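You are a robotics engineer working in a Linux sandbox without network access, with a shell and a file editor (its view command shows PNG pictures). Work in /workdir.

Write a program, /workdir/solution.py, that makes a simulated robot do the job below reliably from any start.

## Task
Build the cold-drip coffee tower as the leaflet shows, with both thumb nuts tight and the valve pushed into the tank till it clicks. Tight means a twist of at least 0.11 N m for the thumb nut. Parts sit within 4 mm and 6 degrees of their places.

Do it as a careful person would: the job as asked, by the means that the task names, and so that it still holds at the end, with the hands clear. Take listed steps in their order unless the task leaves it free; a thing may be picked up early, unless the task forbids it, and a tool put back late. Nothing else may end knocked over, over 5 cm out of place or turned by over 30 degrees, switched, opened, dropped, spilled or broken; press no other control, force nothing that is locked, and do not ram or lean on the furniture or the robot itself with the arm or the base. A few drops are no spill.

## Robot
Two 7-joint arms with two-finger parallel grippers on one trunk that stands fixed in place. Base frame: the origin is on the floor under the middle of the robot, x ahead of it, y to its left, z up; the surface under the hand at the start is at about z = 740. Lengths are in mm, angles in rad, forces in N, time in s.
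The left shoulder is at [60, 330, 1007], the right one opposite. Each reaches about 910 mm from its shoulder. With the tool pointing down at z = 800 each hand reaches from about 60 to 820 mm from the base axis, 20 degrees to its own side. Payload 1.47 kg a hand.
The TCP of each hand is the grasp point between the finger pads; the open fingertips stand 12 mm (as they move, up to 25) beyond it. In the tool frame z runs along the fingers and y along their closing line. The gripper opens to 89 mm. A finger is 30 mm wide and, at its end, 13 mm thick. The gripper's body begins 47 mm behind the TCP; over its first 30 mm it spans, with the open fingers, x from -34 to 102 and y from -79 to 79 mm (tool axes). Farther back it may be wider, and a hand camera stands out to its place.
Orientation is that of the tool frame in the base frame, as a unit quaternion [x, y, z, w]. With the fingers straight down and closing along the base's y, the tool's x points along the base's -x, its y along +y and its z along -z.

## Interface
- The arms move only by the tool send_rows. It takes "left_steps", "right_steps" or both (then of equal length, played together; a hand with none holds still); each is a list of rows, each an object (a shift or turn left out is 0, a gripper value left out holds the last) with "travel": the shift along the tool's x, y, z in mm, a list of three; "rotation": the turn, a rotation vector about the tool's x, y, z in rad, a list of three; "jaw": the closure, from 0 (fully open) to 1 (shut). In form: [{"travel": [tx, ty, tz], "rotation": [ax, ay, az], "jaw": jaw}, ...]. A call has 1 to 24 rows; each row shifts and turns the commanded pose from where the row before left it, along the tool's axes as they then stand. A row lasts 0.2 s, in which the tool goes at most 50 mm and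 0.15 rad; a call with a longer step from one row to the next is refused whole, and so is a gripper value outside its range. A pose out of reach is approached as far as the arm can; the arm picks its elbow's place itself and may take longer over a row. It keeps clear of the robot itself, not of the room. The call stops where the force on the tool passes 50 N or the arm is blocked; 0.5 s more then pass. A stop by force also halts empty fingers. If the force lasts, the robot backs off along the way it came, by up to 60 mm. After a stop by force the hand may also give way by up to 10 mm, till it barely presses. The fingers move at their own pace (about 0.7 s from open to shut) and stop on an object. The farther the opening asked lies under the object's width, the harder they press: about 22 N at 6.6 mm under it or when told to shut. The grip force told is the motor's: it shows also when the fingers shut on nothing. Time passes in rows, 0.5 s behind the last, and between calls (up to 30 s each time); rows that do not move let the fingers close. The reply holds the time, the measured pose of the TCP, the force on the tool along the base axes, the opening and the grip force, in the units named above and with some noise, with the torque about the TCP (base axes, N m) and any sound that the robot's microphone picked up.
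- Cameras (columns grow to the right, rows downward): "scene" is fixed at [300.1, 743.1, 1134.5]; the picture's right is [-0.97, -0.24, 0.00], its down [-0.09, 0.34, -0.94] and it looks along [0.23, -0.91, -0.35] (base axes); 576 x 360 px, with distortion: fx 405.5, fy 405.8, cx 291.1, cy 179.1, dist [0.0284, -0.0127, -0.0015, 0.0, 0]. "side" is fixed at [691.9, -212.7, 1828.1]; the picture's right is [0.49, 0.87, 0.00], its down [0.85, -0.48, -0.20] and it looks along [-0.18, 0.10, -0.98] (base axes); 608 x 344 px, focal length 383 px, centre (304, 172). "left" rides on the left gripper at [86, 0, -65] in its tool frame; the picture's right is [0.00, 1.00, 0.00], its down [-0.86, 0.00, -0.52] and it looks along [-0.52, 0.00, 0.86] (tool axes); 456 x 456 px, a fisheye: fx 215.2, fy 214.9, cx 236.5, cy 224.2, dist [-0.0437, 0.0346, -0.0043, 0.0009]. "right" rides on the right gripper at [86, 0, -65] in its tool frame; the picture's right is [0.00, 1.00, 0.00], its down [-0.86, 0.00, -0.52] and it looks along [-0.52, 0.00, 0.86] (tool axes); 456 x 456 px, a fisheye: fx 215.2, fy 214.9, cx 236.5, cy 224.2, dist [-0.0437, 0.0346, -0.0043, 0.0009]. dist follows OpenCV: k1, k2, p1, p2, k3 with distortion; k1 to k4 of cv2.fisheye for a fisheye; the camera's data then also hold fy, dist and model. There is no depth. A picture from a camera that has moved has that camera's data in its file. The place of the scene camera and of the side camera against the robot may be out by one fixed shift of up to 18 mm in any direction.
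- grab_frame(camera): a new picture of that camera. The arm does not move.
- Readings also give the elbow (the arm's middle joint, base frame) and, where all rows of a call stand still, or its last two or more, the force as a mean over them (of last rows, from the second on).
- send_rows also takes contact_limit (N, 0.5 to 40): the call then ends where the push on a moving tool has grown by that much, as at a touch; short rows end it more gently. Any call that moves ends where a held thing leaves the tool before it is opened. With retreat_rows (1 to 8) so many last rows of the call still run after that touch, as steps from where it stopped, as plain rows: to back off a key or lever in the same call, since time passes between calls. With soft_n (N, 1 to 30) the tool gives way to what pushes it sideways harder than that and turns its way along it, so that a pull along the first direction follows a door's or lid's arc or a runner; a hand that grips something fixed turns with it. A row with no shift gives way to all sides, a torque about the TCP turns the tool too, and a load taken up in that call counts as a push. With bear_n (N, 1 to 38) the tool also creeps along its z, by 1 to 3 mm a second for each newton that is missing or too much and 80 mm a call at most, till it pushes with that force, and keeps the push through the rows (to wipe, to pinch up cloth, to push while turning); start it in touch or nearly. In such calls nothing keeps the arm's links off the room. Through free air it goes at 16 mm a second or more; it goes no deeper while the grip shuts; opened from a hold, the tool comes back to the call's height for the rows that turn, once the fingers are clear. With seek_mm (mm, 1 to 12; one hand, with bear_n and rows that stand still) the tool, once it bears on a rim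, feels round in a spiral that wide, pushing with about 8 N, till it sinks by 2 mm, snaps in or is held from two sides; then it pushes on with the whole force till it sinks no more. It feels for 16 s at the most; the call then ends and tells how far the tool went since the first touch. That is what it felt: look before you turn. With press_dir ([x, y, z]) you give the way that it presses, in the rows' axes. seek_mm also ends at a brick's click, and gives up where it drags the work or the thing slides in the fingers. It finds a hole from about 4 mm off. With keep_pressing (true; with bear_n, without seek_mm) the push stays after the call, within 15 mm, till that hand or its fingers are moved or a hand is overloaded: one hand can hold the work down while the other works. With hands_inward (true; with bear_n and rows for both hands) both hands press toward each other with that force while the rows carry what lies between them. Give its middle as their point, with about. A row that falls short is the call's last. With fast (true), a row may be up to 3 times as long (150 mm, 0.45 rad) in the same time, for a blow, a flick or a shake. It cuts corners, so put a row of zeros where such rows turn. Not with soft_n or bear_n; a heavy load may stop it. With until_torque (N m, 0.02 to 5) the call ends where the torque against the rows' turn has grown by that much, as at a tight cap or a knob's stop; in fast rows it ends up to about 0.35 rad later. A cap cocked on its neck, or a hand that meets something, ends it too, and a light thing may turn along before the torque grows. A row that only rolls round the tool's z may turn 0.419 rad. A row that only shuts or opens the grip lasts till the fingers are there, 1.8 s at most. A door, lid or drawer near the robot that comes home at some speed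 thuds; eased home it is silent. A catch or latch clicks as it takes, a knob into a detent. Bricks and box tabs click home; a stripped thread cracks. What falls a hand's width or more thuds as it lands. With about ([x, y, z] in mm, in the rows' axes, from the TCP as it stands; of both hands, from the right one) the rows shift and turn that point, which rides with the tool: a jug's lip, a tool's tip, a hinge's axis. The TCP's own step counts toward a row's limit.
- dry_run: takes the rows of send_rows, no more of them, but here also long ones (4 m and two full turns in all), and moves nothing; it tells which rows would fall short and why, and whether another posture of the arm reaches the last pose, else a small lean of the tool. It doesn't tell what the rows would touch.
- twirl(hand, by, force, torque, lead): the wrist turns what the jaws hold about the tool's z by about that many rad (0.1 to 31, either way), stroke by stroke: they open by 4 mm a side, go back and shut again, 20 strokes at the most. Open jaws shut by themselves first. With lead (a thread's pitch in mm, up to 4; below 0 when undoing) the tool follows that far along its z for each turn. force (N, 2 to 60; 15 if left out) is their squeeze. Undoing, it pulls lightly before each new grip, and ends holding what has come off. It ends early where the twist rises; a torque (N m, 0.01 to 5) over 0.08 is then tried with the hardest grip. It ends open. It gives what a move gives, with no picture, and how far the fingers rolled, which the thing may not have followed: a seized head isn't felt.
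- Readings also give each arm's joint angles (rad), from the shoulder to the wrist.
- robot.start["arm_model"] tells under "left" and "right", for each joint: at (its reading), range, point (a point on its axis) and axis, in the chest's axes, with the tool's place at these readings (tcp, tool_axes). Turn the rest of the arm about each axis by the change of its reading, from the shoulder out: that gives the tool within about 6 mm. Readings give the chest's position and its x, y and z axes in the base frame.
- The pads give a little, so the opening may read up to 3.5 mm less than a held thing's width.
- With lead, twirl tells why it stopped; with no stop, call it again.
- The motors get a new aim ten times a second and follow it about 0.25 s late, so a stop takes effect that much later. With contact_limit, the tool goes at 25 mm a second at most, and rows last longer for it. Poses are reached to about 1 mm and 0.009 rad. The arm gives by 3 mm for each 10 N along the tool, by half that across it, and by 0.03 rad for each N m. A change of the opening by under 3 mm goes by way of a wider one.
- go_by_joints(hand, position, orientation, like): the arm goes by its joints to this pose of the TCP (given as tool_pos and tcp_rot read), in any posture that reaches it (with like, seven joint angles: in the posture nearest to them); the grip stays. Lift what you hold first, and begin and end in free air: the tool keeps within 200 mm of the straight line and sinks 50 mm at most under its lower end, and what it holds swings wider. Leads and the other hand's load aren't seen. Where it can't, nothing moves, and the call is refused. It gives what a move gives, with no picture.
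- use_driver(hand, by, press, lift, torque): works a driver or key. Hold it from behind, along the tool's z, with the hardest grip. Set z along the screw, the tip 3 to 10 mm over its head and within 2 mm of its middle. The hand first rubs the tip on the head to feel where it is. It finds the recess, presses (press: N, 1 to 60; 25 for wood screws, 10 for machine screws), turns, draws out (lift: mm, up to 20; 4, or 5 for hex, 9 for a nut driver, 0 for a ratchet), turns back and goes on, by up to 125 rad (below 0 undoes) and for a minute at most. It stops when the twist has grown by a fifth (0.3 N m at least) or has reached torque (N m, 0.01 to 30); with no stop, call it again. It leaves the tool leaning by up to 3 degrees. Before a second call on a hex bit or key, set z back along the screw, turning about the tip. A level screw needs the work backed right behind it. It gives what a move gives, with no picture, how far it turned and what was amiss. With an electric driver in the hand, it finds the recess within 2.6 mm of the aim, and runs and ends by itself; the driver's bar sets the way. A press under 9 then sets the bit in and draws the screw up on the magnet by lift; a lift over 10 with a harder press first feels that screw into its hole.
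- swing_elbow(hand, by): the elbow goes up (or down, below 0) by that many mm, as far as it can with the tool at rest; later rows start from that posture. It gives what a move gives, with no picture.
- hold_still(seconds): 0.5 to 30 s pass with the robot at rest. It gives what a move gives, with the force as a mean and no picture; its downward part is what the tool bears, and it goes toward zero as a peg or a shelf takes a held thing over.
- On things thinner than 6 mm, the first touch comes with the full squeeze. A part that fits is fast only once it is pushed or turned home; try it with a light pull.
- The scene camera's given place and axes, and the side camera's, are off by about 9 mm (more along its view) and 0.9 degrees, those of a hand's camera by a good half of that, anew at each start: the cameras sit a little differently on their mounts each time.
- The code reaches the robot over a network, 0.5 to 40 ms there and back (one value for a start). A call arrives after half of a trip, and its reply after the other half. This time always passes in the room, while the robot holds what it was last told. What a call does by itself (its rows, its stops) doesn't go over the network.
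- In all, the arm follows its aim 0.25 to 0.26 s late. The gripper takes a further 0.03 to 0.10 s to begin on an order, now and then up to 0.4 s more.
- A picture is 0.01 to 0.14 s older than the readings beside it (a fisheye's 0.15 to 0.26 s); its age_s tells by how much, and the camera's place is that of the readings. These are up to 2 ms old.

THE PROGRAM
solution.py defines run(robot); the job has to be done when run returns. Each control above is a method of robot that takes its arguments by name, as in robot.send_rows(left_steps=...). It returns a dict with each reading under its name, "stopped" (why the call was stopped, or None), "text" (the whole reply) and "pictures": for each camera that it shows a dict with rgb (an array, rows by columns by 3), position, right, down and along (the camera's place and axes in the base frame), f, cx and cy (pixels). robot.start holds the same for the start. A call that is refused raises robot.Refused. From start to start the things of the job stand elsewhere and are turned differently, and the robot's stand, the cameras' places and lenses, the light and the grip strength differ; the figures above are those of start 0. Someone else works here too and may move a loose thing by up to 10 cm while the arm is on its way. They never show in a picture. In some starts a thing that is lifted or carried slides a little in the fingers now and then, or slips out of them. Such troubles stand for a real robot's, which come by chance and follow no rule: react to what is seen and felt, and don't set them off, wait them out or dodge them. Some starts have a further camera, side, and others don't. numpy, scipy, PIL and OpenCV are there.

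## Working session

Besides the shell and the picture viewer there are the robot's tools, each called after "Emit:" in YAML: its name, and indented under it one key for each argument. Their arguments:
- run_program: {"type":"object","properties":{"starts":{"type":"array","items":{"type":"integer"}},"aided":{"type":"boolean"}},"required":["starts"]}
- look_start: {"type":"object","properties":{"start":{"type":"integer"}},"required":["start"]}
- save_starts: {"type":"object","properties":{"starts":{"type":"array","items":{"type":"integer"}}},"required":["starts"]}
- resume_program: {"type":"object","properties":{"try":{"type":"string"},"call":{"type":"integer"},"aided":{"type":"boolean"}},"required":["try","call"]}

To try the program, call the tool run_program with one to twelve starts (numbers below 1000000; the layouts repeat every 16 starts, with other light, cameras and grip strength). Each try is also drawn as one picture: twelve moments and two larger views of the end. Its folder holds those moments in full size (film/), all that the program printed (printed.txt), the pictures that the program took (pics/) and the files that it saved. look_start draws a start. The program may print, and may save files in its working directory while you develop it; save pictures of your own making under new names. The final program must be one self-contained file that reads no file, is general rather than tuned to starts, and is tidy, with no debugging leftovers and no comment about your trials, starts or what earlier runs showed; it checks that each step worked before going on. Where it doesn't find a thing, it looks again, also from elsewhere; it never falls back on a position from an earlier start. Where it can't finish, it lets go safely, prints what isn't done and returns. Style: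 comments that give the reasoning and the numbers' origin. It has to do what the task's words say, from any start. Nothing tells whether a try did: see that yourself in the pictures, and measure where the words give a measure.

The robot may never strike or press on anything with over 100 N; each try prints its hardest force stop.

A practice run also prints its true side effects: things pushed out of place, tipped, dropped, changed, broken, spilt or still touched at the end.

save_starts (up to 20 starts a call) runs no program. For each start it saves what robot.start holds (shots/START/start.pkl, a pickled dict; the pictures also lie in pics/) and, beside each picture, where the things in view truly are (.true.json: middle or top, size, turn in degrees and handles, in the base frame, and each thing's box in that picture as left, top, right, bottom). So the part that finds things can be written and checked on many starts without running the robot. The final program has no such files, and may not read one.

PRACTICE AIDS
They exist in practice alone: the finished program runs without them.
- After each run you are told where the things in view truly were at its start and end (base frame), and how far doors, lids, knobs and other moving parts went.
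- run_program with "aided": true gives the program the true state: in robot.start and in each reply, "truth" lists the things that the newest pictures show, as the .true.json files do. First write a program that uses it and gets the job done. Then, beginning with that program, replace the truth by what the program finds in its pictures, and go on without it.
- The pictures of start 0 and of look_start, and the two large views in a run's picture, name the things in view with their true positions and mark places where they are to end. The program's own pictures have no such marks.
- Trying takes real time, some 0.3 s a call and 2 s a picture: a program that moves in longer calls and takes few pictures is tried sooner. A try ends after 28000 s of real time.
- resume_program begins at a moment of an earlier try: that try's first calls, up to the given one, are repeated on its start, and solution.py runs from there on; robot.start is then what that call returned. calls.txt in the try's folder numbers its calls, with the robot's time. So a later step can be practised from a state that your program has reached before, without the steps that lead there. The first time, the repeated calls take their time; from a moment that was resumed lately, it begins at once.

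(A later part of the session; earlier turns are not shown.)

```bash
cd /workdir; cat src/30_arm.py src/40_world.py
```

```text
# ------------------------------------------------------------------ the arms

JAW_OPEN = 88.9
REACH = 641.0       # upper arm and forearm add up to 648 mm; the rest is kept for small corrections
TOUCH = 4.0         # N that count as a touch; the force reading scatters by 0.7 N
TOOL_DOWN = pitch(math.pi)        # fingers down, camera on the robot's side


def finger_tip(gap):
    """How far the tips stand beyond the TCP: 12 mm when open, and they swing on links of 55 mm."""
    return math.sqrt(55.0 ** 2 - (35.5 - (JAW_OPEN - gap) / 2) ** 2) - 30.0


def hand_balls(gap):
    """The gripper as balls (x, y, z, radius) in the tool frame: (fingers, body)."""
    tip, fingers, body = finger_tip(gap), [], []
    for side in (-1, 1):
        fingers += [(x, side * (gap / 2 + 3.2), tip - 3 - back, 3.2)
                    for x in (-12, -4, 4, 12) for back in (0, 8, 16, 24, 32)]
        fingers += [(x, side * (gap / 2 + 7), tip - back, 6.5) for x in (-4, 4) for back in (10, 20, 30)]
        body += [(x, side * (gap / 2 + 12), tip - 46, 11) for x in (-5, 5)]
        body += [(0, side * (gap / 2 + 21), tip - 58, 11), (0, side * 70, -56, 13), (0, side * 68, -74, 15)]
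        body += [(x, side * y, -63, 16) for x in (-15, 0, 15) for y in (11, 34)]
        body += [(0, side * 12, -92, 35)]
    body += [(0, 0, -125, 39), (0, 0, -160, 42), (0, 0, -200, 46), (0, 0, -250, 52)]
    body += [(-46, 0, -95, 18), (-46, 0, -110, 18)]                                     # plug box
    body += [(93, 0, -81, 21), (45, 0, -116, 7), (57, 0, -108, 7), (69, 0, -101, 7)]    # camera, bracket
    return np.array(fingers, float), np.array(body, float)


def hand_outline(gap):
    """What the hand's own camera sees of it, as the corners of some boxes in the tool frame."""
    tip, half = finger_tip(gap), gap / 2
    boxes = [((-15, 15), (half, half + 7), (tip - 38, tip)), ((-8, 8), (half, half + 14), (tip - 38, tip - 3)),
             ((-16, 16), (half + 1, half + 24), (tip - 58, tip - 36)), ((-20, 20), (half - 8, half + 32), (-75, tip - 52))]
    # The body comes in strips, since a fisheye bends its long edge.
    boxes += [((-30, 33), (y, y + 12.5), (-110, -47)) for y in np.arange(0, 50, 12.5)]
    return [np.array(list(itertools.product(x, np.multiply(y, side), z))) for x, y, z in boxes for side in (-1, 1)]


class Arm:
    """One arm: its kinematics, its last readings and its plain moves."""

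    def __init__(self, robot, side, readings):
        self.robot, self.side, self.readings = robot, side, readings
        model = robot.start["arm_model"][side]
        chest = np.eye(4)
        chest[:3, :3] = np.array(robot.start["chest axes"]).T
        chest[:3, 3] = robot.start["chest position"]
        self.at = np.array(model["at"])
        self.low, self.high = np.array(model["range"]).T
        self.points = carry(chest, np.array(model["point"]))
        self.axes = unit(np.array(model["axis"]) @ chest[:3, :3].T)
        tool = np.eye(4)
        tool[:3, :3] = Rotation.from_matrix(np.array(model["tool_axes"]).T).as_matrix()
        tool[:3, 3] = model["tcp"]
        self.tool_at = chest @ tool
        self.shoulder = self.points[0]
        self.aim = self.tool        # the commanded pose, which rows add to
        self.load = self.grip = None        # the thing held, and its pose in the tool frame
        self.fallen = None                  # a load that was lost and has not been looked for yet
        self.clicked = False                # whether a catch was heard since this was last reset

    def read(self, name):
        return self.readings[f"{self.side}_{name}"]

    @property
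    def tool(self):
        return pose(self.read("tool_pos"), Rotation.from_quat(self.read("tcp_rot")).as_rotvec())

    @property
    def joints(self):
        return np.array(self.read("joint angles"))

    @property
    def gap(self):
        return self.read("finger_gap")

    def forward(self, joints):
        """Tool poses, and each joint's point and axis, for a stack of postures."""
        count = len(joints)
        turn, shift = np.tile(np.eye(3), (count, 1, 1)), np.zeros((count, 3))
        points, axes = np.empty((count, 7, 3)), np.empty((count, 7, 3))
        for i in range(7):
            points[:, i], axes[:, i] = turn @ self.points[i] + shift, turn @ self.axes[i]
            cross = np.cross(np.eye(3), self.axes[i])
            angle = (joints[:, i] - self.at[i])[:, None, None]
            turn = turn @ (np.eye(3) + np.sin(angle) * cross + (1 - np.cos(angle)) * (cross @ cross))
            shift = points[:, i] - turn @ self.points[i]
        moved = np.tile(np.eye(4), (count, 1, 1))
        moved[:, :3, :3], moved[:, :3, 3] = turn, shift
        return moved @ self.tool_at, points, axes

    def stretch(self, tools):
        """The least distance of the wrist from the shoulder for some tool poses.

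        By the arm's model the wrist lies 247 mm behind the TCP and 76 mm off the tool's axis.
        """
        away = self.shoulder - tools[..., :3, 3] + 247 * tools[..., :3, 2]
        along = np.sum(away * tools[..., :3, 2], -1)
        return np.hypot(np.sqrt(np.sum(away ** 2, -1) - along ** 2) - 76, along)

    def solve(self, tools, seeds=None):
        """Postures for a stack of tool poses, and which of them are sound.

        Without seeds the elbow is drawn upward, away from the things on the table.
        Sound means: reached, off the joint limits and short of full stretch.
        """
        if seeds is None:
            away = tools[:, :3, 3] - 150 * tools[:, :3, 2] - self.shoulder
            joints = np.tile([0.0, 0.2, 0.0, 1.8, 0.0, 1.2, 0.0], (len(tools), 1))
            joints[:, 0] = np.arctan2(away[:, 1], away[:, 0]) * np.sign(self.axes[0, 2])
            reached, _, axes = self.forward(joints)
            twist = np.swapaxes(reached[:, :3, :3], 1, 2) @ tools[:, :3, :3]
            joints[:, 6] = (np.arctan2(twist[:, 1, 0] - twist[:, 0, 1], twist[:, 0, 0] + twist[:, 1, 1])
                            * np.sum(axes[:, 6] * reached[:, :3, 2], 1))
            pulls = [0.02] * 12 + [0.002] * 6 + [0.0] * 12
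        else:
            joints, pulls = np.array(np.broadcast_to(seeds, (len(tools), 7))), [0.0] * 14
        liking = np.array([0.0, 0.0, 1.0, 0.0, 0.15, 0.0, 0.1])
        for pull in pulls:
            reached, points, axes = self.forward(joints)
            miss = np.hstack([(tools - reached)[:, :3, 3] / 300, turn_between(reached, tools)])
            rates = np.concatenate([np.cross(axes, reached[:, None, :3, 3] - points) / 300, axes], 2)
            normal = rates @ np.swapaxes(rates, 1, 2) + np.diag(pull * liking + 1e-3)
            step = np.linalg.solve(normal, rates @ miss[..., None] - (pull * liking * joints)[..., None])[..., 0]
            step *= np.minimum(1, 0.4 / (np.abs(step).max(1, keepdims=True) + 1e-9))
            joints = np.clip(joints + step, self.low + 0.12, self.high - 0.12)
        stretch = np.linalg.norm(points[:, 4] - self.shoulder, axis=1)
        return joints, (np.abs(miss).max(1) < 2e-3) & (stretch < REACH) & (np.abs(joints[:, 2]) < 1.5)

    def link_balls(self, points, axes):
        """Upper arm, forearm and wrist as balls, from the joints' points and axes: (centres, radii)."""
        elbow, wrist = points[:, 3:4], points[:, 4:5]
        straight = elbow + np.array([[0.0], [0.2], [0.4]]) * (wrist - elbow)
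        # Pictures from above show the elbow's housing and the forearm bent outward; the arms mirror each other.
        axes = axes * np.sign(self.shoulder[1])
        back, out, radii = np.array([(0, -8, 56), (0, 62, 54), (55, 70, 42), (110, 64, 40), (160, 35, 45)]).T
        bent = wrist + back[:, None] * axes[:, 4:5] + out[:, None] * axes[:, 5:6]
        centres = np.hstack([(self.shoulder + elbow) / 2, elbow + 55 * axes[:, 3:4], straight, bent])
        return centres, np.r_[70.0, 65, 75, 68, 58, radii]

    def call(self, name, **arguments):
        reply = getattr(self.robot, name)(**arguments)
        self.readings.update(reply)
        self.clicked |= bool(re.search("heard:.*(click|snap)", reply["text"]))
        # The opening reads up to 3.5 mm under the width of what is held.
        if self.load and self.gap < self.load.kind.width - 5:
            self.fallen, self.load, self.aim = self.load, None, self.tool
            self.fallen.pose = self.tool @ self.grip
            raise Slip(f"the {self.fallen.kind.name} has left the fingers")
        return reply

    def play(self, poses, **options):
        """Plays one row to each of some poses."""
        rows, before = [], self.aim
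        for after in poses:
            step = inverse(before) @ after
            rows.append({"travel": step[:3, 3].tolist(),
                         "rotation": Rotation.from_matrix(step[:3, :3]).as_rotvec().tolist()})
            before = after
        calls = math.ceil(len(rows) / 24)
        for i in range(calls):
            some = rows[i * len(rows) // calls:(i + 1) * len(rows) // calls]
            reply = self.call("send_rows", **{f"{self.side}_steps": some}, **options)
            if reply["stopped"]:
                break
        if reply["stopped"] or sweep(self.tool, before) > 9:
            self.aim = self.tool        # the robot goes on from where the tool stands
        elif "contact_limit" in options:
            self.aim = before
        else:
            # Each move ends about 0.5 mm and 0.002 rad off at random, so only a part of that miss is taken to last.
            miss = inverse(before) @ self.tool
            self.aim = before @ pose(0.3 * miss[:3, 3], 0.4 * turn_between(np.eye(4), miss))
        return reply

    def line(self, target, step=30.0, **options):
        """Moves the tool straight to a pose, in rows of at most step mm."""
        return self.play(steps_between(self.aim, target, step), **options)

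    def feel(self, target, force=TOUCH):
        """Moves the tool slowly toward a pose till the force on it has grown by so much."""
        way = unit((target - self.aim)[:3, 3])
        reply = self.line(target, 4, contact_limit=force)
        if reply["stopped"]:
            # At a touch the commanded pose stays on the line, as far along as the tool got.
            self.aim = shifted(target, way * (way @ (self.tool - target)[:3, 3]))
        return reply

    def follow(self, postures, target, step):
        """Leads the tool along straight lines of the joints, and at last exactly to the target."""
        poses = []
        for first, last in zip(postures, postures[1:]):
            tools = self.forward(np.linspace(first, last, 101))[0]
            # A row may turn 0.15 rad; the last two rows of a line are half as long, for the corner.
            rows = np.maximum(np.linalg.norm(np.diff(tools[:, :3, 3], axis=0), axis=1) / step,
                              np.linalg.norm(turn_between(tools[:-1], tools[1:]), axis=1) / 0.13)
            rows = np.append(0, np.cumsum(rows + 1e-6))
            count = math.ceil(rows[-1])
            shares = np.interp(np.r_[0.5, 1:count, count - 0.5, count] / count, rows / rows[-1], np.linspace(0, 1, 101))
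            poses += list(self.forward(first + shares[:, None] * (last - first))[0])
        poses = steps_between(self.aim, poses[0], step) + poses[1:-1]
        return self.play(poses + steps_between(poses[-1], target, step))

    def adopt(self, joints):
        """Takes up a planned posture at the present pose; the tool swings on the way, so it needs free air."""
        try:
            self.call("go_by_joints", hand=self.side, position=self.aim[:3, 3].tolist(), like=joints.tolist(),
                      orientation=Rotation.from_matrix(self.aim[:3, :3]).as_quat().tolist())
        except self.robot.Refused:
            pass        # the posture that it has serves as long as the moves don't fall short

    def open_to(self, gap):
        closure = float(np.clip(1 - gap / JAW_OPEN, 0, 1))
        return self.call("send_rows", **{f"{self.side}_steps": [{"jaw": closure}]})


# ------------------------------------------------------------------ the world and ways through it

TRAVEL_ROOM = 16.0      # mm kept free on fast ways: the arm cuts corners, and far things are known to 3 mm
TRUNK = 140.0           # the bench that carries the arms, and their feet on it, end at this x
ABOVE_LOOSE = 155.0     # a TCP that high passes over the tallest loose thing, the valve of 131 mm in its holder


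class World:
    """The things that have been seen, as obstacles over the table."""

    def __init__(self, things=()):
        self.things = list(things)
        self.front = 0.0        # x of the boards' near edges; the table ends just before them
        self.dead_ends = []     # tool poses at which a grasp has failed

    def of_kind(self, *kinds):
        return [thing for thing in self.things if thing.kind in kinds]

    def clearance(self, centres, radii, skip=(), most=60.0):
        """The least distance of each set of balls (n x k x 3) from the table and the things."""
        radii = np.broadcast_to(radii, centres.shape[:2])
        lows, highs = (np.moveaxis(centres, 2, 0) + sign * radii for sign in (-1, 1))
        low, high = lows.min(2), highs.max(2)
        best = np.minimum(low[2] - TABLE, most)
        for thing in self.things:
            # Only such balls count as are nearer to the thing's box than to anything so far.
            corners, margin = carry(thing.pose, thing.kind.skin)[..., None], np.maximum(best, 0)
            least, greatest = corners.min(0) - margin, corners.max(0) + margin
            sets = np.flatnonzero(((low < greatest) & (high > least)).all(0))
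            if thing not in skip and len(sets):
                i, j = np.nonzero(((lows[:, sets] < greatest[:, sets, None]) & (highs[:, sets] > least[:, sets, None])).all(0))
                local = carry(inverse(thing.pose), centres[sets[i], j])
                np.minimum.at(best, sets[i], thing.kind.distance(local) - radii[sets[i], j])
        return best

    def room_for(self, tools, balls, skip=()):
        """Clearance of balls (x, y, z, radius) that ride on each of some poses; the robot's trunk counts too."""
        flat, rooms = tools.reshape(-1, 4, 4), [[]]
        for i in range(0, len(flat), 600):
            centres = carry(flat[i:i + 600], balls[:, :3])
            trunk = (centres[..., 0] - balls[:, 3]).min(1) - TRUNK
            rooms.append(np.minimum(self.clearance(centres, balls[:, 3], skip, most=30.0), trunk))
        return np.concatenate(rooms).reshape(tools.shape[:-2])

    def room_for_arm(self, arm, joints):
        """Clearance of the whole arm with its load, in each of some postures."""
        tools, points, axes = arm.forward(joints)
        balls, skip = np.vstack(hand_balls(arm.gap)), ()
        if arm.load:
            balls, skip = np.vstack([balls, arm.load.kind.balls(arm.grip)]), (arm.load,)
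        return np.minimum(self.room_for(tools, balls, skip), self.clearance(*arm.link_balls(points, axes), skip, most=30.0))

    def route(self, arm, goal):
        """Postures, joined by straight lines of the joints, that take the arm to a posture unharmed."""
        ends = np.array([arm.joints, goal])
        rooms, tools = self.room_for_arm(arm, ends), arm.forward(ends)[0]

        def free(joints):
            """Which postures have room enough; near a tight end, it need only grow with the way from there."""
            needed = (rooms - 2 + 0.15 * sweep(arm.forward(joints)[0][:, None], tools)).min(1)
            return self.room_for_arm(arm, joints) > np.minimum(needed, TRAVEL_ROOM)

        plain = apart(*tools) < 120 or not arm.load and tools[:, 2, 3].min() > TABLE + ABOVE_LOOSE
        if plain and self.cheapest_way(arm, ends, np.array([[0, 1]]), free):
            return ends
        for count in (200, 700):
            nodes = self.waypoints(arm, ends, count)
            nodes = np.vstack([ends, nodes[free(nodes)]])
            places = arm.forward(nodes)[0]
            spans = sweep(places[:, None], places[None]) + 40 * np.abs(nodes[:, None] - nodes[None]).max(-1)
            pairs = {(min(i, j), max(i, j)) for i, row in enumerate(spans) for j in np.argsort(row)[1:10]}
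            way = self.cheapest_way(arm, nodes, np.array(sorted(pairs | {(0, 1)})), free)
            if way:
                # A second search among the way's own nodes cuts its needless corners.
                nodes = nodes[[0, 1] + way[1:-1]]
                return nodes[self.cheapest_way(arm, nodes, np.transpose(np.triu_indices(len(nodes), 1)), free)]
        raise Setback("there is no free way for the arm")

    @staticmethod
    def waypoints(arm, ends, count):
        """Postures scattered along the line between two end postures, and some straight above these."""
        random = np.random.default_rng(count)
        places = arm.forward(ends)[0][:, :3, 3]
        along, turned = np.clip(random.uniform(-0.15, 1.15, (2, count, 1)), 0, 1)
        turned = (along + turned * 0.6 - 0.3).clip(0, 1)
        spots = places[0] + along * (places[1] - places[0]) + random.normal(0, 45 + count / 10, (count, 3))
        spots[:, 2] = places[:, 2].min() + random.uniform(0, 1, count) ** 1.7 * (1230 - places[:, 2].min())
        heights = np.multiply.outer(np.arange(25, 330, 25), UP)
        spots = np.vstack([spots, places[0] + heights, places[1] + heights])
        turned = np.vstack([turned, np.repeat([[0.0], [1.0]], len(heights), 0)])
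        seeds = ends[0] + turned * (ends[1] - ends[0])
        tools = arm.forward(seeds)[0]
        tools[:, :3, 3] = spots
        joints, sound = arm.solve(tools, seeds)
        return joints[sound]

    def cheapest_way(self, arm, nodes, pairs, free):
        """The best chain of free edges from node 0 to node 1, as node numbers; empty if there is none.

        A load is best carried low and well over the table, where a fall does the least harm.
        An empty hand is best above all loose things, wherever someone may have put them.
        """
        first, last = nodes[pairs[:, 0]], nodes[pairs[:, 1]]
        ends = [arm.forward(joints)[0] for joints in (first, (first + last) / 2, last)]
        lengths = sweep(ends[0], ends[1]) + sweep(ends[1], ends[2])
        counts = np.ceil(lengths / 18).astype(int) + 1
        edge = np.repeat(np.arange(len(pairs)), counts)
        share = np.concatenate([(np.arange(n) + 0.5) / n for n in counts])[:, None]
        joints = first[edge] + share * (last - first)[edge]
        blocked = np.concatenate([~free(joints[i:i + 1500]) for i in range(0, len(joints), 1500)])
        tools = arm.forward(joints)[0]
        if arm.load:
            load = (tools @ arm.grip)[:, :3, 3]
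            risk = 1 + (load[:, 2] - TABLE) / 50 + np.clip(self.front + 70 - load[:, 0], 0, 120) / 10
        else:
            risk = 1 + np.clip(TABLE + ABOVE_LOOSE - tools[:, 2, 3], 0, 50) / 10
        costs = np.bincount(edge, risk) / counts * lengths + 40
        graph = np.zeros((len(nodes), len(nodes)))
        graph[pairs[:, 0], pairs[:, 1]] = costs * (np.bincount(edge, blocked) == 0)
        before = dijkstra(graph, directed=False, indices=1, return_predecessors=True)[1]
        way = [0]
        while way[-1] != 1 and before[0] >= 0:
            way.append(int(before[way[-1]]))
        return way if before[0] >= 0 else []
```

```bash
cd /workdir; cat src/45_plan.py
```

```text
# ------------------------------------------------------------------ holds, and the ways to and from them

GATE_ROOM = TRAVEL_ROOM + 2
TAKING, LEAVING = 13.0, 7.0     # by how many mm the fingers stand wider than a thing that they come to, or leave
SLANTS = ((0,), (15, -15, 30, -30), (45, -45, 60, -60), (75, -75, 90, -90, 105, -105, 120, -120, 135, -135),
          (150, -150, 165, -165, 180))


def hand(gap):
    """The whole hand as balls; its body is made 2 mm fatter, as it is known less well than the fingers."""
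    fingers, body = hand_balls(min(gap, JAW_OPEN))
    return np.vstack([fingers, body + [0, 0, 0, 2]])


def room_from(kind, holds, balls):
    """Clearance between a thing and balls that ride on some poses in its frame."""
    return (kind.distance(carry(holds, balls[:, :3])) - balls[:, 3]).min(-1)


@functools.cache
def holds_of(kind, slant):
    """Tool poses in a kind's frame that grip its waist, pitched by slant degrees; the best come first.

    Returns them with their merits, and with the number of the upright line that each has its fingertips on.
    """
    waist, tip = kind.waist, finger_tip(kind.width)
    half = waist.half[2]
    # Rolled by 11 degrees, the pads meet a shelf's diagonal squarely; that adds 40 mm of reach, but it may tip.
    lines = np.array(list(itertools.product((0, 5, -5, 9, -9, 15, -15), (0,)) if kind.round
                          else itertools.product((0, 8, -8, 16, -16, 26, -26, 44, -44, 64, -64), (0, 0.19, -0.19))))
    heights = np.arange(max(-half - 5.5, half - 38), half + 10, 1.0 if half < 10 else 2.0)
    line = np.repeat(np.arange(len(lines)), len(heights))
    (x, roll), z = lines[line].T, np.tile(heights, len(lines))
    holds = (pose(waist.centre, np.outer(roll, [1, 0, 0])) @ pose(np.c_[x, 0 * x, z])
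             @ pitch(math.radians(slant)) @ TOOL_DOWN @ pose([0, 0, -tip]))
    # The pads, 30 by 38 mm, touch the waist along a line on either side; cover is the length of it in mm.
    touch = np.array([(0, side * waist.half[1], up) for side in (-1, 1) for up in np.arange(0.25 - half, half, 0.5)])
    touch = waist.centre + touch + np.outer(x * (not kind.round), [1, 0, 0])[:, None]
    across, _, along = np.moveaxis(carry(inverse(holds), touch), -1, 0)
    on_pad = (np.abs(across) < 14) & (along < tip) & (along > tip - 36)
    cover = on_pad.reshape(len(holds), 2, -1).sum(2).min(1) / 2
    aside, depth = ((part * on_pad).sum(1) / (on_pad.sum(1) + 1e-9) for part in (across, tip - along))
    merits = (np.minimum(cover, 16) + 0.2 * cover + 0.6 * np.minimum(depth, 9) - 0.25 * np.abs(aside)
              - 0.12 * np.abs(x) - 0.08 * abs(slant) - 50 * np.abs(roll))
    good = np.flatnonzero((cover >= 6) & (room_from(kind, holds, hand(kind.width + 5)) > 1.5))
    good = good[np.argsort(-merits[good])]
    return holds[good], merits[good], line[good]


def turns_of(kind, frame):
    """The poses in which a thing looks the same as in one; one of them has its y level."""
    if not kind.round:
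        return frame @ spin(np.array([0, math.pi]))
    axis = frame[:3, 2]
    first = math.atan2(axis[1], axis[0]) if lean_of(frame) > 3 else 0.0
    return along_axis(frame[:3, 3], axis) @ spin(first + np.arange(24) * math.pi / 12)


class Visit:
    """How an arm takes or leaves a thing: the tool's pose there, and the two gates at which free travel ends.

    The empty gate lies back along the fingers, the loaded one straight above. Each has its posture.
    """

    def __init__(self, arm, hold, tools, postures, cost):
        self.arm, self.hold, self.cost, self.merit = arm, hold, cost, 0.0
        self.empty, self.tool, self.loaded = tools
        self.empty_posture, _, self.loaded_posture = postures


def best_visit(world, arm, thing, frames, hold, spare, slack=0.0):
    """The best visit to a thing that is, or is to be, in one of some poses; None if none is free and in reach.

    slack lessens the room asked for: a hold that has been measured must not fail by a hair.
    """
    kind, skip = thing.kind, (thing,)
    opened, shut = hand(kind.width + spare), hand(kind.width)
    frames = frames[arm.stretch(frames @ hold) < REACH]
    frames = frames[world.room_for(frames @ hold, np.vstack([opened, shut]), skip) > 1 - 2 * slack]
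    if not len(frames):
        return None
    steps = np.outer(np.arange(0, 280, 10), UP)
    backed, lifted = frames[:, None] @ hold @ pose(-steps), pose(steps) @ frames[:, None]
    # Empty hands travel wide open, so a gate has room for that too.
    both = np.vstack([opened, hand(JAW_OPEN)])
    out, up = world.room_for(backed, opened, skip), world.room_for(lifted @ hold, shut, skip)
    gates = [np.minimum(world.room_for(backed, both, skip), room_from(kind, hold @ pose(-steps), both)),
             np.minimum(up, world.room_for(lifted, kind.balls(np.eye(4)), skip))]
    back, rise = ((room >= GATE_ROOM).argmax(1) for room in gates)
    # At the first step the fingertips may be just above what the thing stands on; from then on it's sideways room.
    room = np.array([min(out[i, 1:back[i] + 2].min(), up[i, 1:rise[i] + 2].min()) for i in range(len(frames))])
    each = np.arange(len(frames))
    tools = np.stack([backed[each, back], frames @ hold, lifted[each, rise] @ hold], 1)
    stretch = arm.stretch(tools).max(1)
    good = np.flatnonzero((back > 0) & (rise > 0) & (room > 2.5 - slack) & (stretch < REACH - 3 + 3 * slack))
    if not len(good):
        return None
    tools, postures, sound, seeds, elbow_room = tools[good], [], True, None, np.inf
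    for stage in range(3):
        seeds, reached = arm.solve(tools[:, stage], seeds)
        elbow_room = np.minimum(elbow_room, world.clearance(*arm.link_balls(*arm.forward(seeds)[1:]), skip))
        sound = sound & reached & (elbow_room > GATE_ROOM - 2 * slack)
        postures.append(seeds)
    postures = np.stack(postures, 1)
    # A board's edge is known to 2 or 3 mm only, so the fingertips should have room even if they were 4 mm fatter.
    fatter = opened + np.sign(opened) * [4, 4, 0, 0]
    foot_room = world.room_for(shifted(tools[:, 1], 3 * UP), fatter, skip)
    # Room counts most; then come a wrist far from its stop, a bent arm, an upright tool and a short way.
    costs = (-np.minimum(room[good], 8) + 1.5 * np.maximum(3 - foot_room, 0) + 0.15 * np.maximum(45 - elbow_room, 0)
             + 8 * np.maximum(np.abs(postures[..., 6]).max(1) - 2.2, 0)
             + 0.1 * np.maximum(stretch[good] - 605, 0) + 3 * tools[:, 1, 2, 2]
             + np.abs(postures[:, 1] - arm.joints)[:, 3:].max(1) + np.where(sound, 0, np.inf))
    for dead_end, turn in itertools.product(world.dead_ends, (0, math.pi)):
        costs += 12 * np.exp(-sweep(tools[:, 1], dead_end @ spin(turn)) / 20)
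    best = costs.argmin()
    return Visit(arm, hold, tools[best], postures[best], costs[best]) if sound[best] else None


def plan_carry(world, arms, thing, place, slants=SLANTS[:4]):
    """The visit that takes a thing up in such a way that the same arm can put it in a place; None if there is none."""
    kind = thing.kind
    ends = (turns_of(kind, thing.pose), TAKING), (turns_of(kind, place), LEAVING)
    for tier in slants:
        options = []
        for slant, arm in itertools.product(tier, arms):
            holds, merits, lines = holds_of(kind, slant)
            # A quick look at the two ends alone sorts out most holds.
            left = np.arange(len(holds))
            for frames, spare in ends:
                tools = frames @ holds[left, None]
                free = arm.stretch(shifted(tools, 20 * UP)) < REACH - 3
                balls = np.vstack([hand(kind.width + spare), hand(kind.width)])
                free[free] = world.room_for(tools[free], balls, (thing,)) > 1
                left = left[free.any(1)]
            for i in left[np.sort(np.unique(lines[left], return_index=True)[1])][:3 if kind.round else 8]:
                leave = best_visit(world, arm, thing, ends[1][0], holds[i], LEAVING)
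                take = leave and best_visit(world, arm, thing, ends[0][0], holds[i], TAKING)
                if take:
                    # A visit with room and reach to spare costs about -10.
                    take.merit = merits[i] - max(0.0, take.cost + 4)
                    options.append((take.cost + leave.cost - merits[i], take))
        if options:
            return min(options, key=lambda option: option[0])[1]
    return None


def resting_places(world, arms, thing):
    """Free and level places for a thing to stand upright in; those that both arms reach best come first."""
    kind = thing.kind
    headings = [0.0] if kind.round else np.arange(6) * math.pi / 6
    x, y, z, heading = np.array(list(itertools.product(
        world.front + np.arange(75, 300, 15), np.arange(-360, 361, 15), TABLE + np.array([0, 8]), headings))).T
    places = pose(np.c_[x, y, z], np.outer(heading, UP))
    # Probes 14 mm over its footprint, and a little beyond, must all be just that far from anything.
    footprint = np.unique(np.vstack([kind.skin[:, :2] + 5 * unit(kind.skin[:, :2]), [0, 0]]).round(), axis=0)
    probes = carry(places, np.c_[footprint, np.full(len(footprint), 14)])
    room = world.clearance(probes.reshape(-1, 1, 3), 0.0, (thing,), most=20.0).reshape(len(places), -1)
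    places = places[np.abs(room - 14).max(1) < 0.6]
    if kind in SHELVES:
        risers = world.of_kind(SHELF_BOARD)[0].pose @ pose([[x, 0, 20] for x in RISERS], UP * math.pi / 2)
        places = np.vstack([places, risers[world.room_for(shifted(risers, 5 * UP), kind.balls(np.eye(4)), (thing,)) > 4]])
    tools = shifted(places @ TOOL_DOWN, 40 * UP)
    costs = (np.maximum(np.max([arm.stretch(tools) for arm in arms], 0), 540) - 2 * world.room_for(tools, hand(JAW_OPEN), (thing,))
             + 0.15 * np.linalg.norm(places[:, :3, 3] - thing.middle, axis=1))
    chosen = []
    for place in places[np.argsort(costs)]:
        if len(chosen) < 8 and all(sweep(place, other) > 50 for other in chosen + [thing.pose]):
            chosen.append(place)
    return chosen


def plan_way(world, arms, thing, seat):
    """How a thing gets to its seat: the visit that takes it up, and the place of a stop on the way; None for none.

    A stop, with a new grip and perhaps the other arm, is worth it where that gives a much better hold.
    """
    kind, origin, lean = thing.kind, thing.pose, lean_of(thing.pose)
    direct = plan_carry(world, arms, thing, seat)
    if direct and (kind not in STEADY or direct.merit > holds_of(kind, 0)[1][0] - 5):
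        return direct, None
    stops, least = resting_places(world, arms, thing), direct.merit + 4 if direct else -math.inf
    for stop in stops[:5 if direct else 8] * (kind in STEADY):
        thing.pose = stop
        onward = plan_carry(world, arms, thing, seat, SLANTS[:2])
        thing.pose = origin
        take = onward and onward.merit > least and plan_carry(world, arms, thing, stop)
        if take and take.merit > least - 4:
            return take, stop
    if direct or not kind.round or lean < 40:
        return direct, None
    # A thing that lies awkwardly is laid down anew, best with its top toward the robot. Close to the table the hand
    # can turn by 105 degrees at most; so one that stands on its head is let go a little past lying, from where it
    # settles on its side or on its foot. Failing that, it is only moved into the open.
    ways = [(heading, lean if lean < 120 else 80) for heading in (-90, 90, 0, 180)] + [(0, lean)] * (lean >= 120)
    for (heading, lean), stop in itertools.product(ways, stops[:3]):
        laid = at_rest(kind, np.array([[*stop[:2, 3], math.radians(heading), 2, math.radians(lean), 0]]), world.things)
        take = (world.room_for(laid, kind.balls(np.eye(4)), (thing,))[0] > 1.5
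                and plan_carry(world, arms, thing, laid[0], SLANTS[2:]))
        if take:
            return take, laid[0]
    return None, None
```

```bash
cd /workdir; cat src/50_scout.py
```

```text
# ------------------------------------------------------------------ looking around

def zone(name, *solids):
    """An obstacle that stands for what has not been seen yet."""
    return Thing(Kind(name, solids), pose(TABLE * UP))


# Before the first look: anything up to the height of the stand, and of the leaflet farther back.
UNSEEN = zone("unseen", Slab(900, 1800, 0, 255, GLASS, "top", x=750), Slab(600, 1800, 0, 275, GLASS, x=1050))
UNSEEN_LOOSE = zone("unseen loose things", Slab(900, 1800, 0, 132, GLASS, "top", x=700))
WHOLE_TABLE = 240, -720, 1000, 720
CAMERA = np.array([86.0, 0.0, -65.0])       # a hand camera's place in the tool frame
LOOSE = VALVE, NUT, NUT, CHAMBER, CARAFE, TANK, LID, SPREADER, FILTER      # the most striking come first


def over(spot, heading, back, height, tilt=0.0):
    """The tool pose that has its camera at a height, back from a spot against a heading, and looking that way."""
    tool = spin(heading) @ pitch(-math.radians(tilt)) @ TOOL_DOWN
    place = np.array([spot[0] - back * math.cos(heading), spot[1] - back * math.sin(heading), height])
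    return shifted(tool, place - tool[:3, :3] @ CAMERA)


def around(spot, reach):
    return spot[0] - reach, spot[1] - reach, spot[0] + reach, spot[1] + reach


class Scout:
    """Moves the arms through free air, and keeps the world's things up to date with their cameras.

    The fixed cameras are too far off and too coarse for parts of a few millimetres' play.
    """

    def __init__(self, robot):
        self.robot, self.readings = robot, dict(robot.start)
        self.arms = [Arm(robot, side, self.readings) for side in ("left", "right")]
        self.cameras = {arm: Camera(robot.start["pictures"][arm.side]) for arm in self.arms}
        self.world = World()
        self.parked = set()
        self.tower = []         # the stand, and the parts that are in place on it
        self.mirages = []       # things that seemed to be somewhere, and at a close look were not

    def go(self, arm, target, posture):
        """Takes an arm to a pose on a free way; the other arm makes room first."""
        for other in self.arms:
            if other is not arm and other not in self.parked:
                self.park(other)
        self.parked.discard(arm)
        self.travel(arm, target, posture)

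    def travel(self, arm, target, posture):
        for _ in range(2):
            # A load goes at 125 mm/s, an empty hand at 225 mm/s.
            stopped = arm.follow(self.world.route(arm, posture), target, 25 if arm.load else 45)["stopped"]
            if stopped:
                raise Setback(f"the {arm.side} arm was stopped on its way: {stopped}")
            # The robot picks the elbow's place itself, and may so wind the wrist up or let the elbow sink.
            astray = np.abs(arm.joints - posture)[3:].max() > 0.6
            if astray and not arm.load and self.world.room_for_arm(arm, arm.joints[None])[0] > 29:
                arm.adopt(posture)
            if sweep(arm.tool, target) < 9:
                return
        raise Setback(f"the {arm.side} arm fell short of its goal")

    def park(self, arm):
        """Takes an arm up and to its own side, out of the other's way."""
        side = np.sign(arm.shoulder[1])
        target = pose([270, side * 470, 1130]) @ spin(side * math.radians(120)) @ TOOL_DOWN
        self.travel(arm, target, arm.solve(target[None])[0][0])
        self.parked.add(arm)

    def view(self, arm):
        # A fisheye's picture is up to 0.26 s old, and the arm takes as long to come to rest.
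        arm.call("hold_still", seconds=0.5)
        picture = self.robot.grab_frame(camera=arm.side)["pictures"][arm.side]
        view = View(self.cameras[arm], picture, arm.tool, arm.gap)
        if view.camera.white is not None:
            view.develop(arm.load and Thing(arm.load.kind, arm.grip))
        return view

    def view_from(self, arm, choices):
        """A view from the first of some poses that is in reach and high over all things, in a list; or none."""
        choices = np.array(choices)
        postures, sound = arm.solve(choices)
        rooms = np.minimum(self.world.room_for_arm(arm, postures), World([UNSEEN_LOOSE]).room_for_arm(arm, postures))
        for i in np.flatnonzero(sound & (rooms > GATE_ROOM) & (np.abs(postures[:, 6]) < 2.8)):
            self.go(arm, choices[i], postures[i])
            return [self.view(arm)]
        return []

    def bearing(self, spot, arm=None):
        """An arm, if none is given the one nearer to a spot, and the heading from its shoulder there."""
        arm = arm or min(self.arms, key=lambda arm: np.linalg.norm(arm.shoulder[:2] - spot[:2]))
        return arm, math.atan2(spot[1] - arm.shoulder[1], spot[0] - arm.shoulder[0])

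    def high_ring(self, spot, arm=None):
        """Six views all round a spot from above everything. Their tilts differ, which the calibration needs."""
        (arm, bearing), views = self.bearing(spot, arm), []
        for heading, tilt, back in (30, 15, 200), (90, -15, 110), (150, 0, 140), (210, -15, 100), (270, 15, 190), (330, 0, 170):
            tool = over(spot, bearing + math.radians(heading), back, 0.0, tilt)
            views += self.view_from(arm, [shifted(tool, (height - tool[2, 3]) * UP) for height in (1060, 1085, 1120)])
        return views

    def low_ring(self, spot, headings=(325, 255, 180, 105, 35)):
        """Views all round a spot from as low as the loose things allow."""
        (arm, bearing), views = self.bearing(spot), []
        changes = sorted(itertools.product((0, -15, 15, -30, 30), (0, -50, 40, -100), (0, 40, 80, 130)),
                         key=lambda change: np.abs(change) @ [1.5, 1, 1])
        for heading in headings:
            views += self.view_from(arm, [over(spot, bearing + math.radians(heading + turn), 130 + back, 975 + up)
                                          for turn, back, up in changes])
        return views

    def boards(self):
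        """The middles of the two boards and the spot between them, and the area in which parts may lie."""
        boards = self.world.of_kind(GLASS_BOARD, SHELF_BOARD)
        corners = np.vstack([carry(board.pose, board.kind.skin) for board in boards])
        (near, right, _), (far, left, _) = corners.min(0), corners.max(0)
        return np.linspace(boards[0].middle, boards[1].middle, 3), (near - 50, right - 130, far + 130, left + 130)

    def survey(self):
        """Calibrates the cameras, and finds first the large things from high up and then the small ones."""
        world = self.world
        for arm in self.arms:
            arm.line(shifted(arm.aim, max(0.0, 1075 - arm.aim[2, 3]) * UP))
        world.things, views = [UNSEEN], []
        for arm, spot in zip(self.arms, ((530, 150), (530, -300))):
            ring = self.high_ring(np.array(spot))
            self.cameras[arm].calibrate(ring)
            for view in ring:
                view.develop()
            views += ring
        large = []
        for kind in GLASS_BOARD, SHELF_BOARD, STAND, OAK_SHELF, BLACK_SHELF, LEAFLET, TRAY:
            thing = find(kind, views, large, WHOLE_TABLE)
            for spot in (580, -100), (480, 330), (480, -450):
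                if not thing and kind is not TRAY:      # the tray stands aside, and only matters where it shows
                    views += self.high_ring(np.array(spot))
                    thing = find(kind, views, large, WHOLE_TABLE)
            if not thing and kind is not TRAY:
                raise Missing(kind)
            large += [thing] if thing else []
        world.things, self.tower = large, large[2:3]
        # The shelf board looks the same either way round, but for the risers that the shelves hide.
        if carry(inverse(large[1].pose), large[3].middle[None] / 2 + large[4].middle / 2)[0, 0] < 0:
            large[1].pose = large[1].pose @ spin(math.pi)
        for camera in self.cameras.values():
            refine_mount(camera, views, large[:5], large)
        spots, area = self.boards()
        world.front = area[0] + 50
        views += self.low_ring(spots[0]) + self.low_ring(spots[1], (40, 140, 220, 320)) + self.low_ring(spots[2])
        found = [self.take_in(find(kind, views, world.things, area)) for kind in LOOSE]
        for kind, thing in zip(LOOSE, found):
            if not thing:
                self.search(kind)

    def take_in(self, thing):
        self.world.things += [thing] if thing else []
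        return thing

    def search(self, kind, near=None):
        """Looks for a thing whose place is unknown: first near a spot, then all over the table and on the shelves."""
        (spots, area), views = self.boards(), []
        rounds = [([near], around(near, 190), CLEAR)] if near is not None else []
        rounds += [(spots + [-50, 0, 0], area, CLEAR), (spots + [110, 0, 0], area, SURE),
                   (spots * [1, 1.6, 1], WHOLE_TABLE, SURE)]
        for spots, area, least in rounds:
            for spot in spots:
                views += self.low_ring(spot, (340, 290, 215, 145, 70, 20)) if kind.round else self.high_ring(spot)
            thing = find(kind, views, self.world.things, area, least, self.mirages)
            if not thing and kind.round:
                if area is rounds[0][1] and any(part.kind in SHELVES for part in self.tower):
                    views += self.high_ring(self.tower[0].middle)
                finds = (find_on(shelf, kind, views, self.world.things) for shelf in self.world.of_kind(*SHELVES))
                thing = next(filter(None, finds), None)
            if self.take_in(thing):
                return thing
        self.mirages.clear()
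        raise Missing(kind)

    def glance(self, arm, thing):
        """Three close views of a thing: from where the hand stands, and from two free places beside that."""
        home, views = arm.aim, [self.view(arm)]
        moves = np.array(list(itertools.product((0, -45), (-50, 0, 50), (0, -40), (-0.8, 0, 0.8))))
        choices = home @ pose(moves[:, :3], np.outer(moves[:, 3], UP))
        postures, sound = arm.solve(choices, arm.joints)
        sound &= self.world.room_for_arm(arm, postures) > TRAVEL_ROOM
        # The hand and its load fill the same part of every picture, so the first one tells what they would hide.
        points = carry(thing.pose, thing.kind.edges[:, :3])
        shown = views[0].cells(carry(home @ inverse(choices), points))[2].mean(1)
        eyes, taken = carry(choices, CAMERA[None])[:, 0], [views[0].pose[:3, 3]]
        for _ in range(2):
            novelty = np.linalg.norm(eyes[:, None] - taken, axis=2).min(1)
            worth = sound * (shown + 0.2) * np.minimum(novelty, 75) / np.linalg.norm(eyes - thing.middle, axis=1)
            best = worth.argmax()
            if worth[best] > 0:
                self.go(arm, choices[best], postures[best])
                views.append(self.view(arm))
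                taken.append(eyes[best])
        return views

    def confirm(self, thing, views):
        """Whether close views show a loose thing about where it was; if so, its pose is measured anew."""
        mark, seen = find_close(thing, views, [other for other in self.world.things if other is not thing])
        if mark > SURE:
            thing.pose = seen.pose
        else:
            self.mirages.append(Thing(thing.kind, thing.pose))
        return mark > SURE

    def find_again(self, thing, views=()):
        """Brings up to date the place of a thing that has been moved or has fallen."""
        print(f"Looking for the {thing.kind.name} again.")
        self.world.things.remove(thing)
        seen = len(views) > 2 and find(thing.kind, views, self.world.things, around(thing.middle, 130), CLEAR, self.mirages)
        seen = self.take_in(seen) or self.search(thing.kind, thing.middle)
        self.world.things[self.world.things.index(seen)], thing.pose = thing, seen.pose

    def strays(self, views):
        """The loose things of which some views should give a good sight, and show nothing."""
        strays = []
        for thing in self.world.things:
            if thing.kind in LOOSE + STEADY and thing not in self.tower and all(thing is not arm.load for arm in self.arms):
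                good = best_views(thing, views, self.world.things, least=0.5 / 330)
                if len(good) > 1:
                    trial = Thing(thing.kind, thing.pose)
                    others = [other for other in self.world.things if other is not thing]
                    fit([trial], good, others, FLAT)
                    if certainty(trial, good, others, thing.kind.key.colour != PALE) < 0.4 * SURE:
                        strays.append(thing)
        return strays

    def check_tower(self, arm, views, host):
        """Measures the tower's place anew, and that of one part within its play. Tells if it is about where it was."""
        stand, loose = self.tower[0], [thing for thing in self.world.things if thing not in self.tower]
        mark, seen = find_tower(self.tower, views, loose)
        if mark < SURE:
            views = self.high_ring(stand.middle, arm)
            mark, seen = find_tower(self.tower, views, loose)
        if mark < SURE:
            raise Missing(STAND)
        stayed, move = sweep(stand.pose, seen.pose) < 12, seen.pose @ inverse(stand.pose)
        for thing in self.tower:
            thing.pose = move @ thing.pose
        if host is not stand:
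            fit([host], views, self.world.things, (1, 1, 0.3, 0.01, 0.01, 0.01), reaches=(1.5, 1.2, 1))
        return stayed

    def check_stand(self):
        stand = self.tower[0]
        self.check_tower(None, self.high_ring(stand.middle), stand)
```

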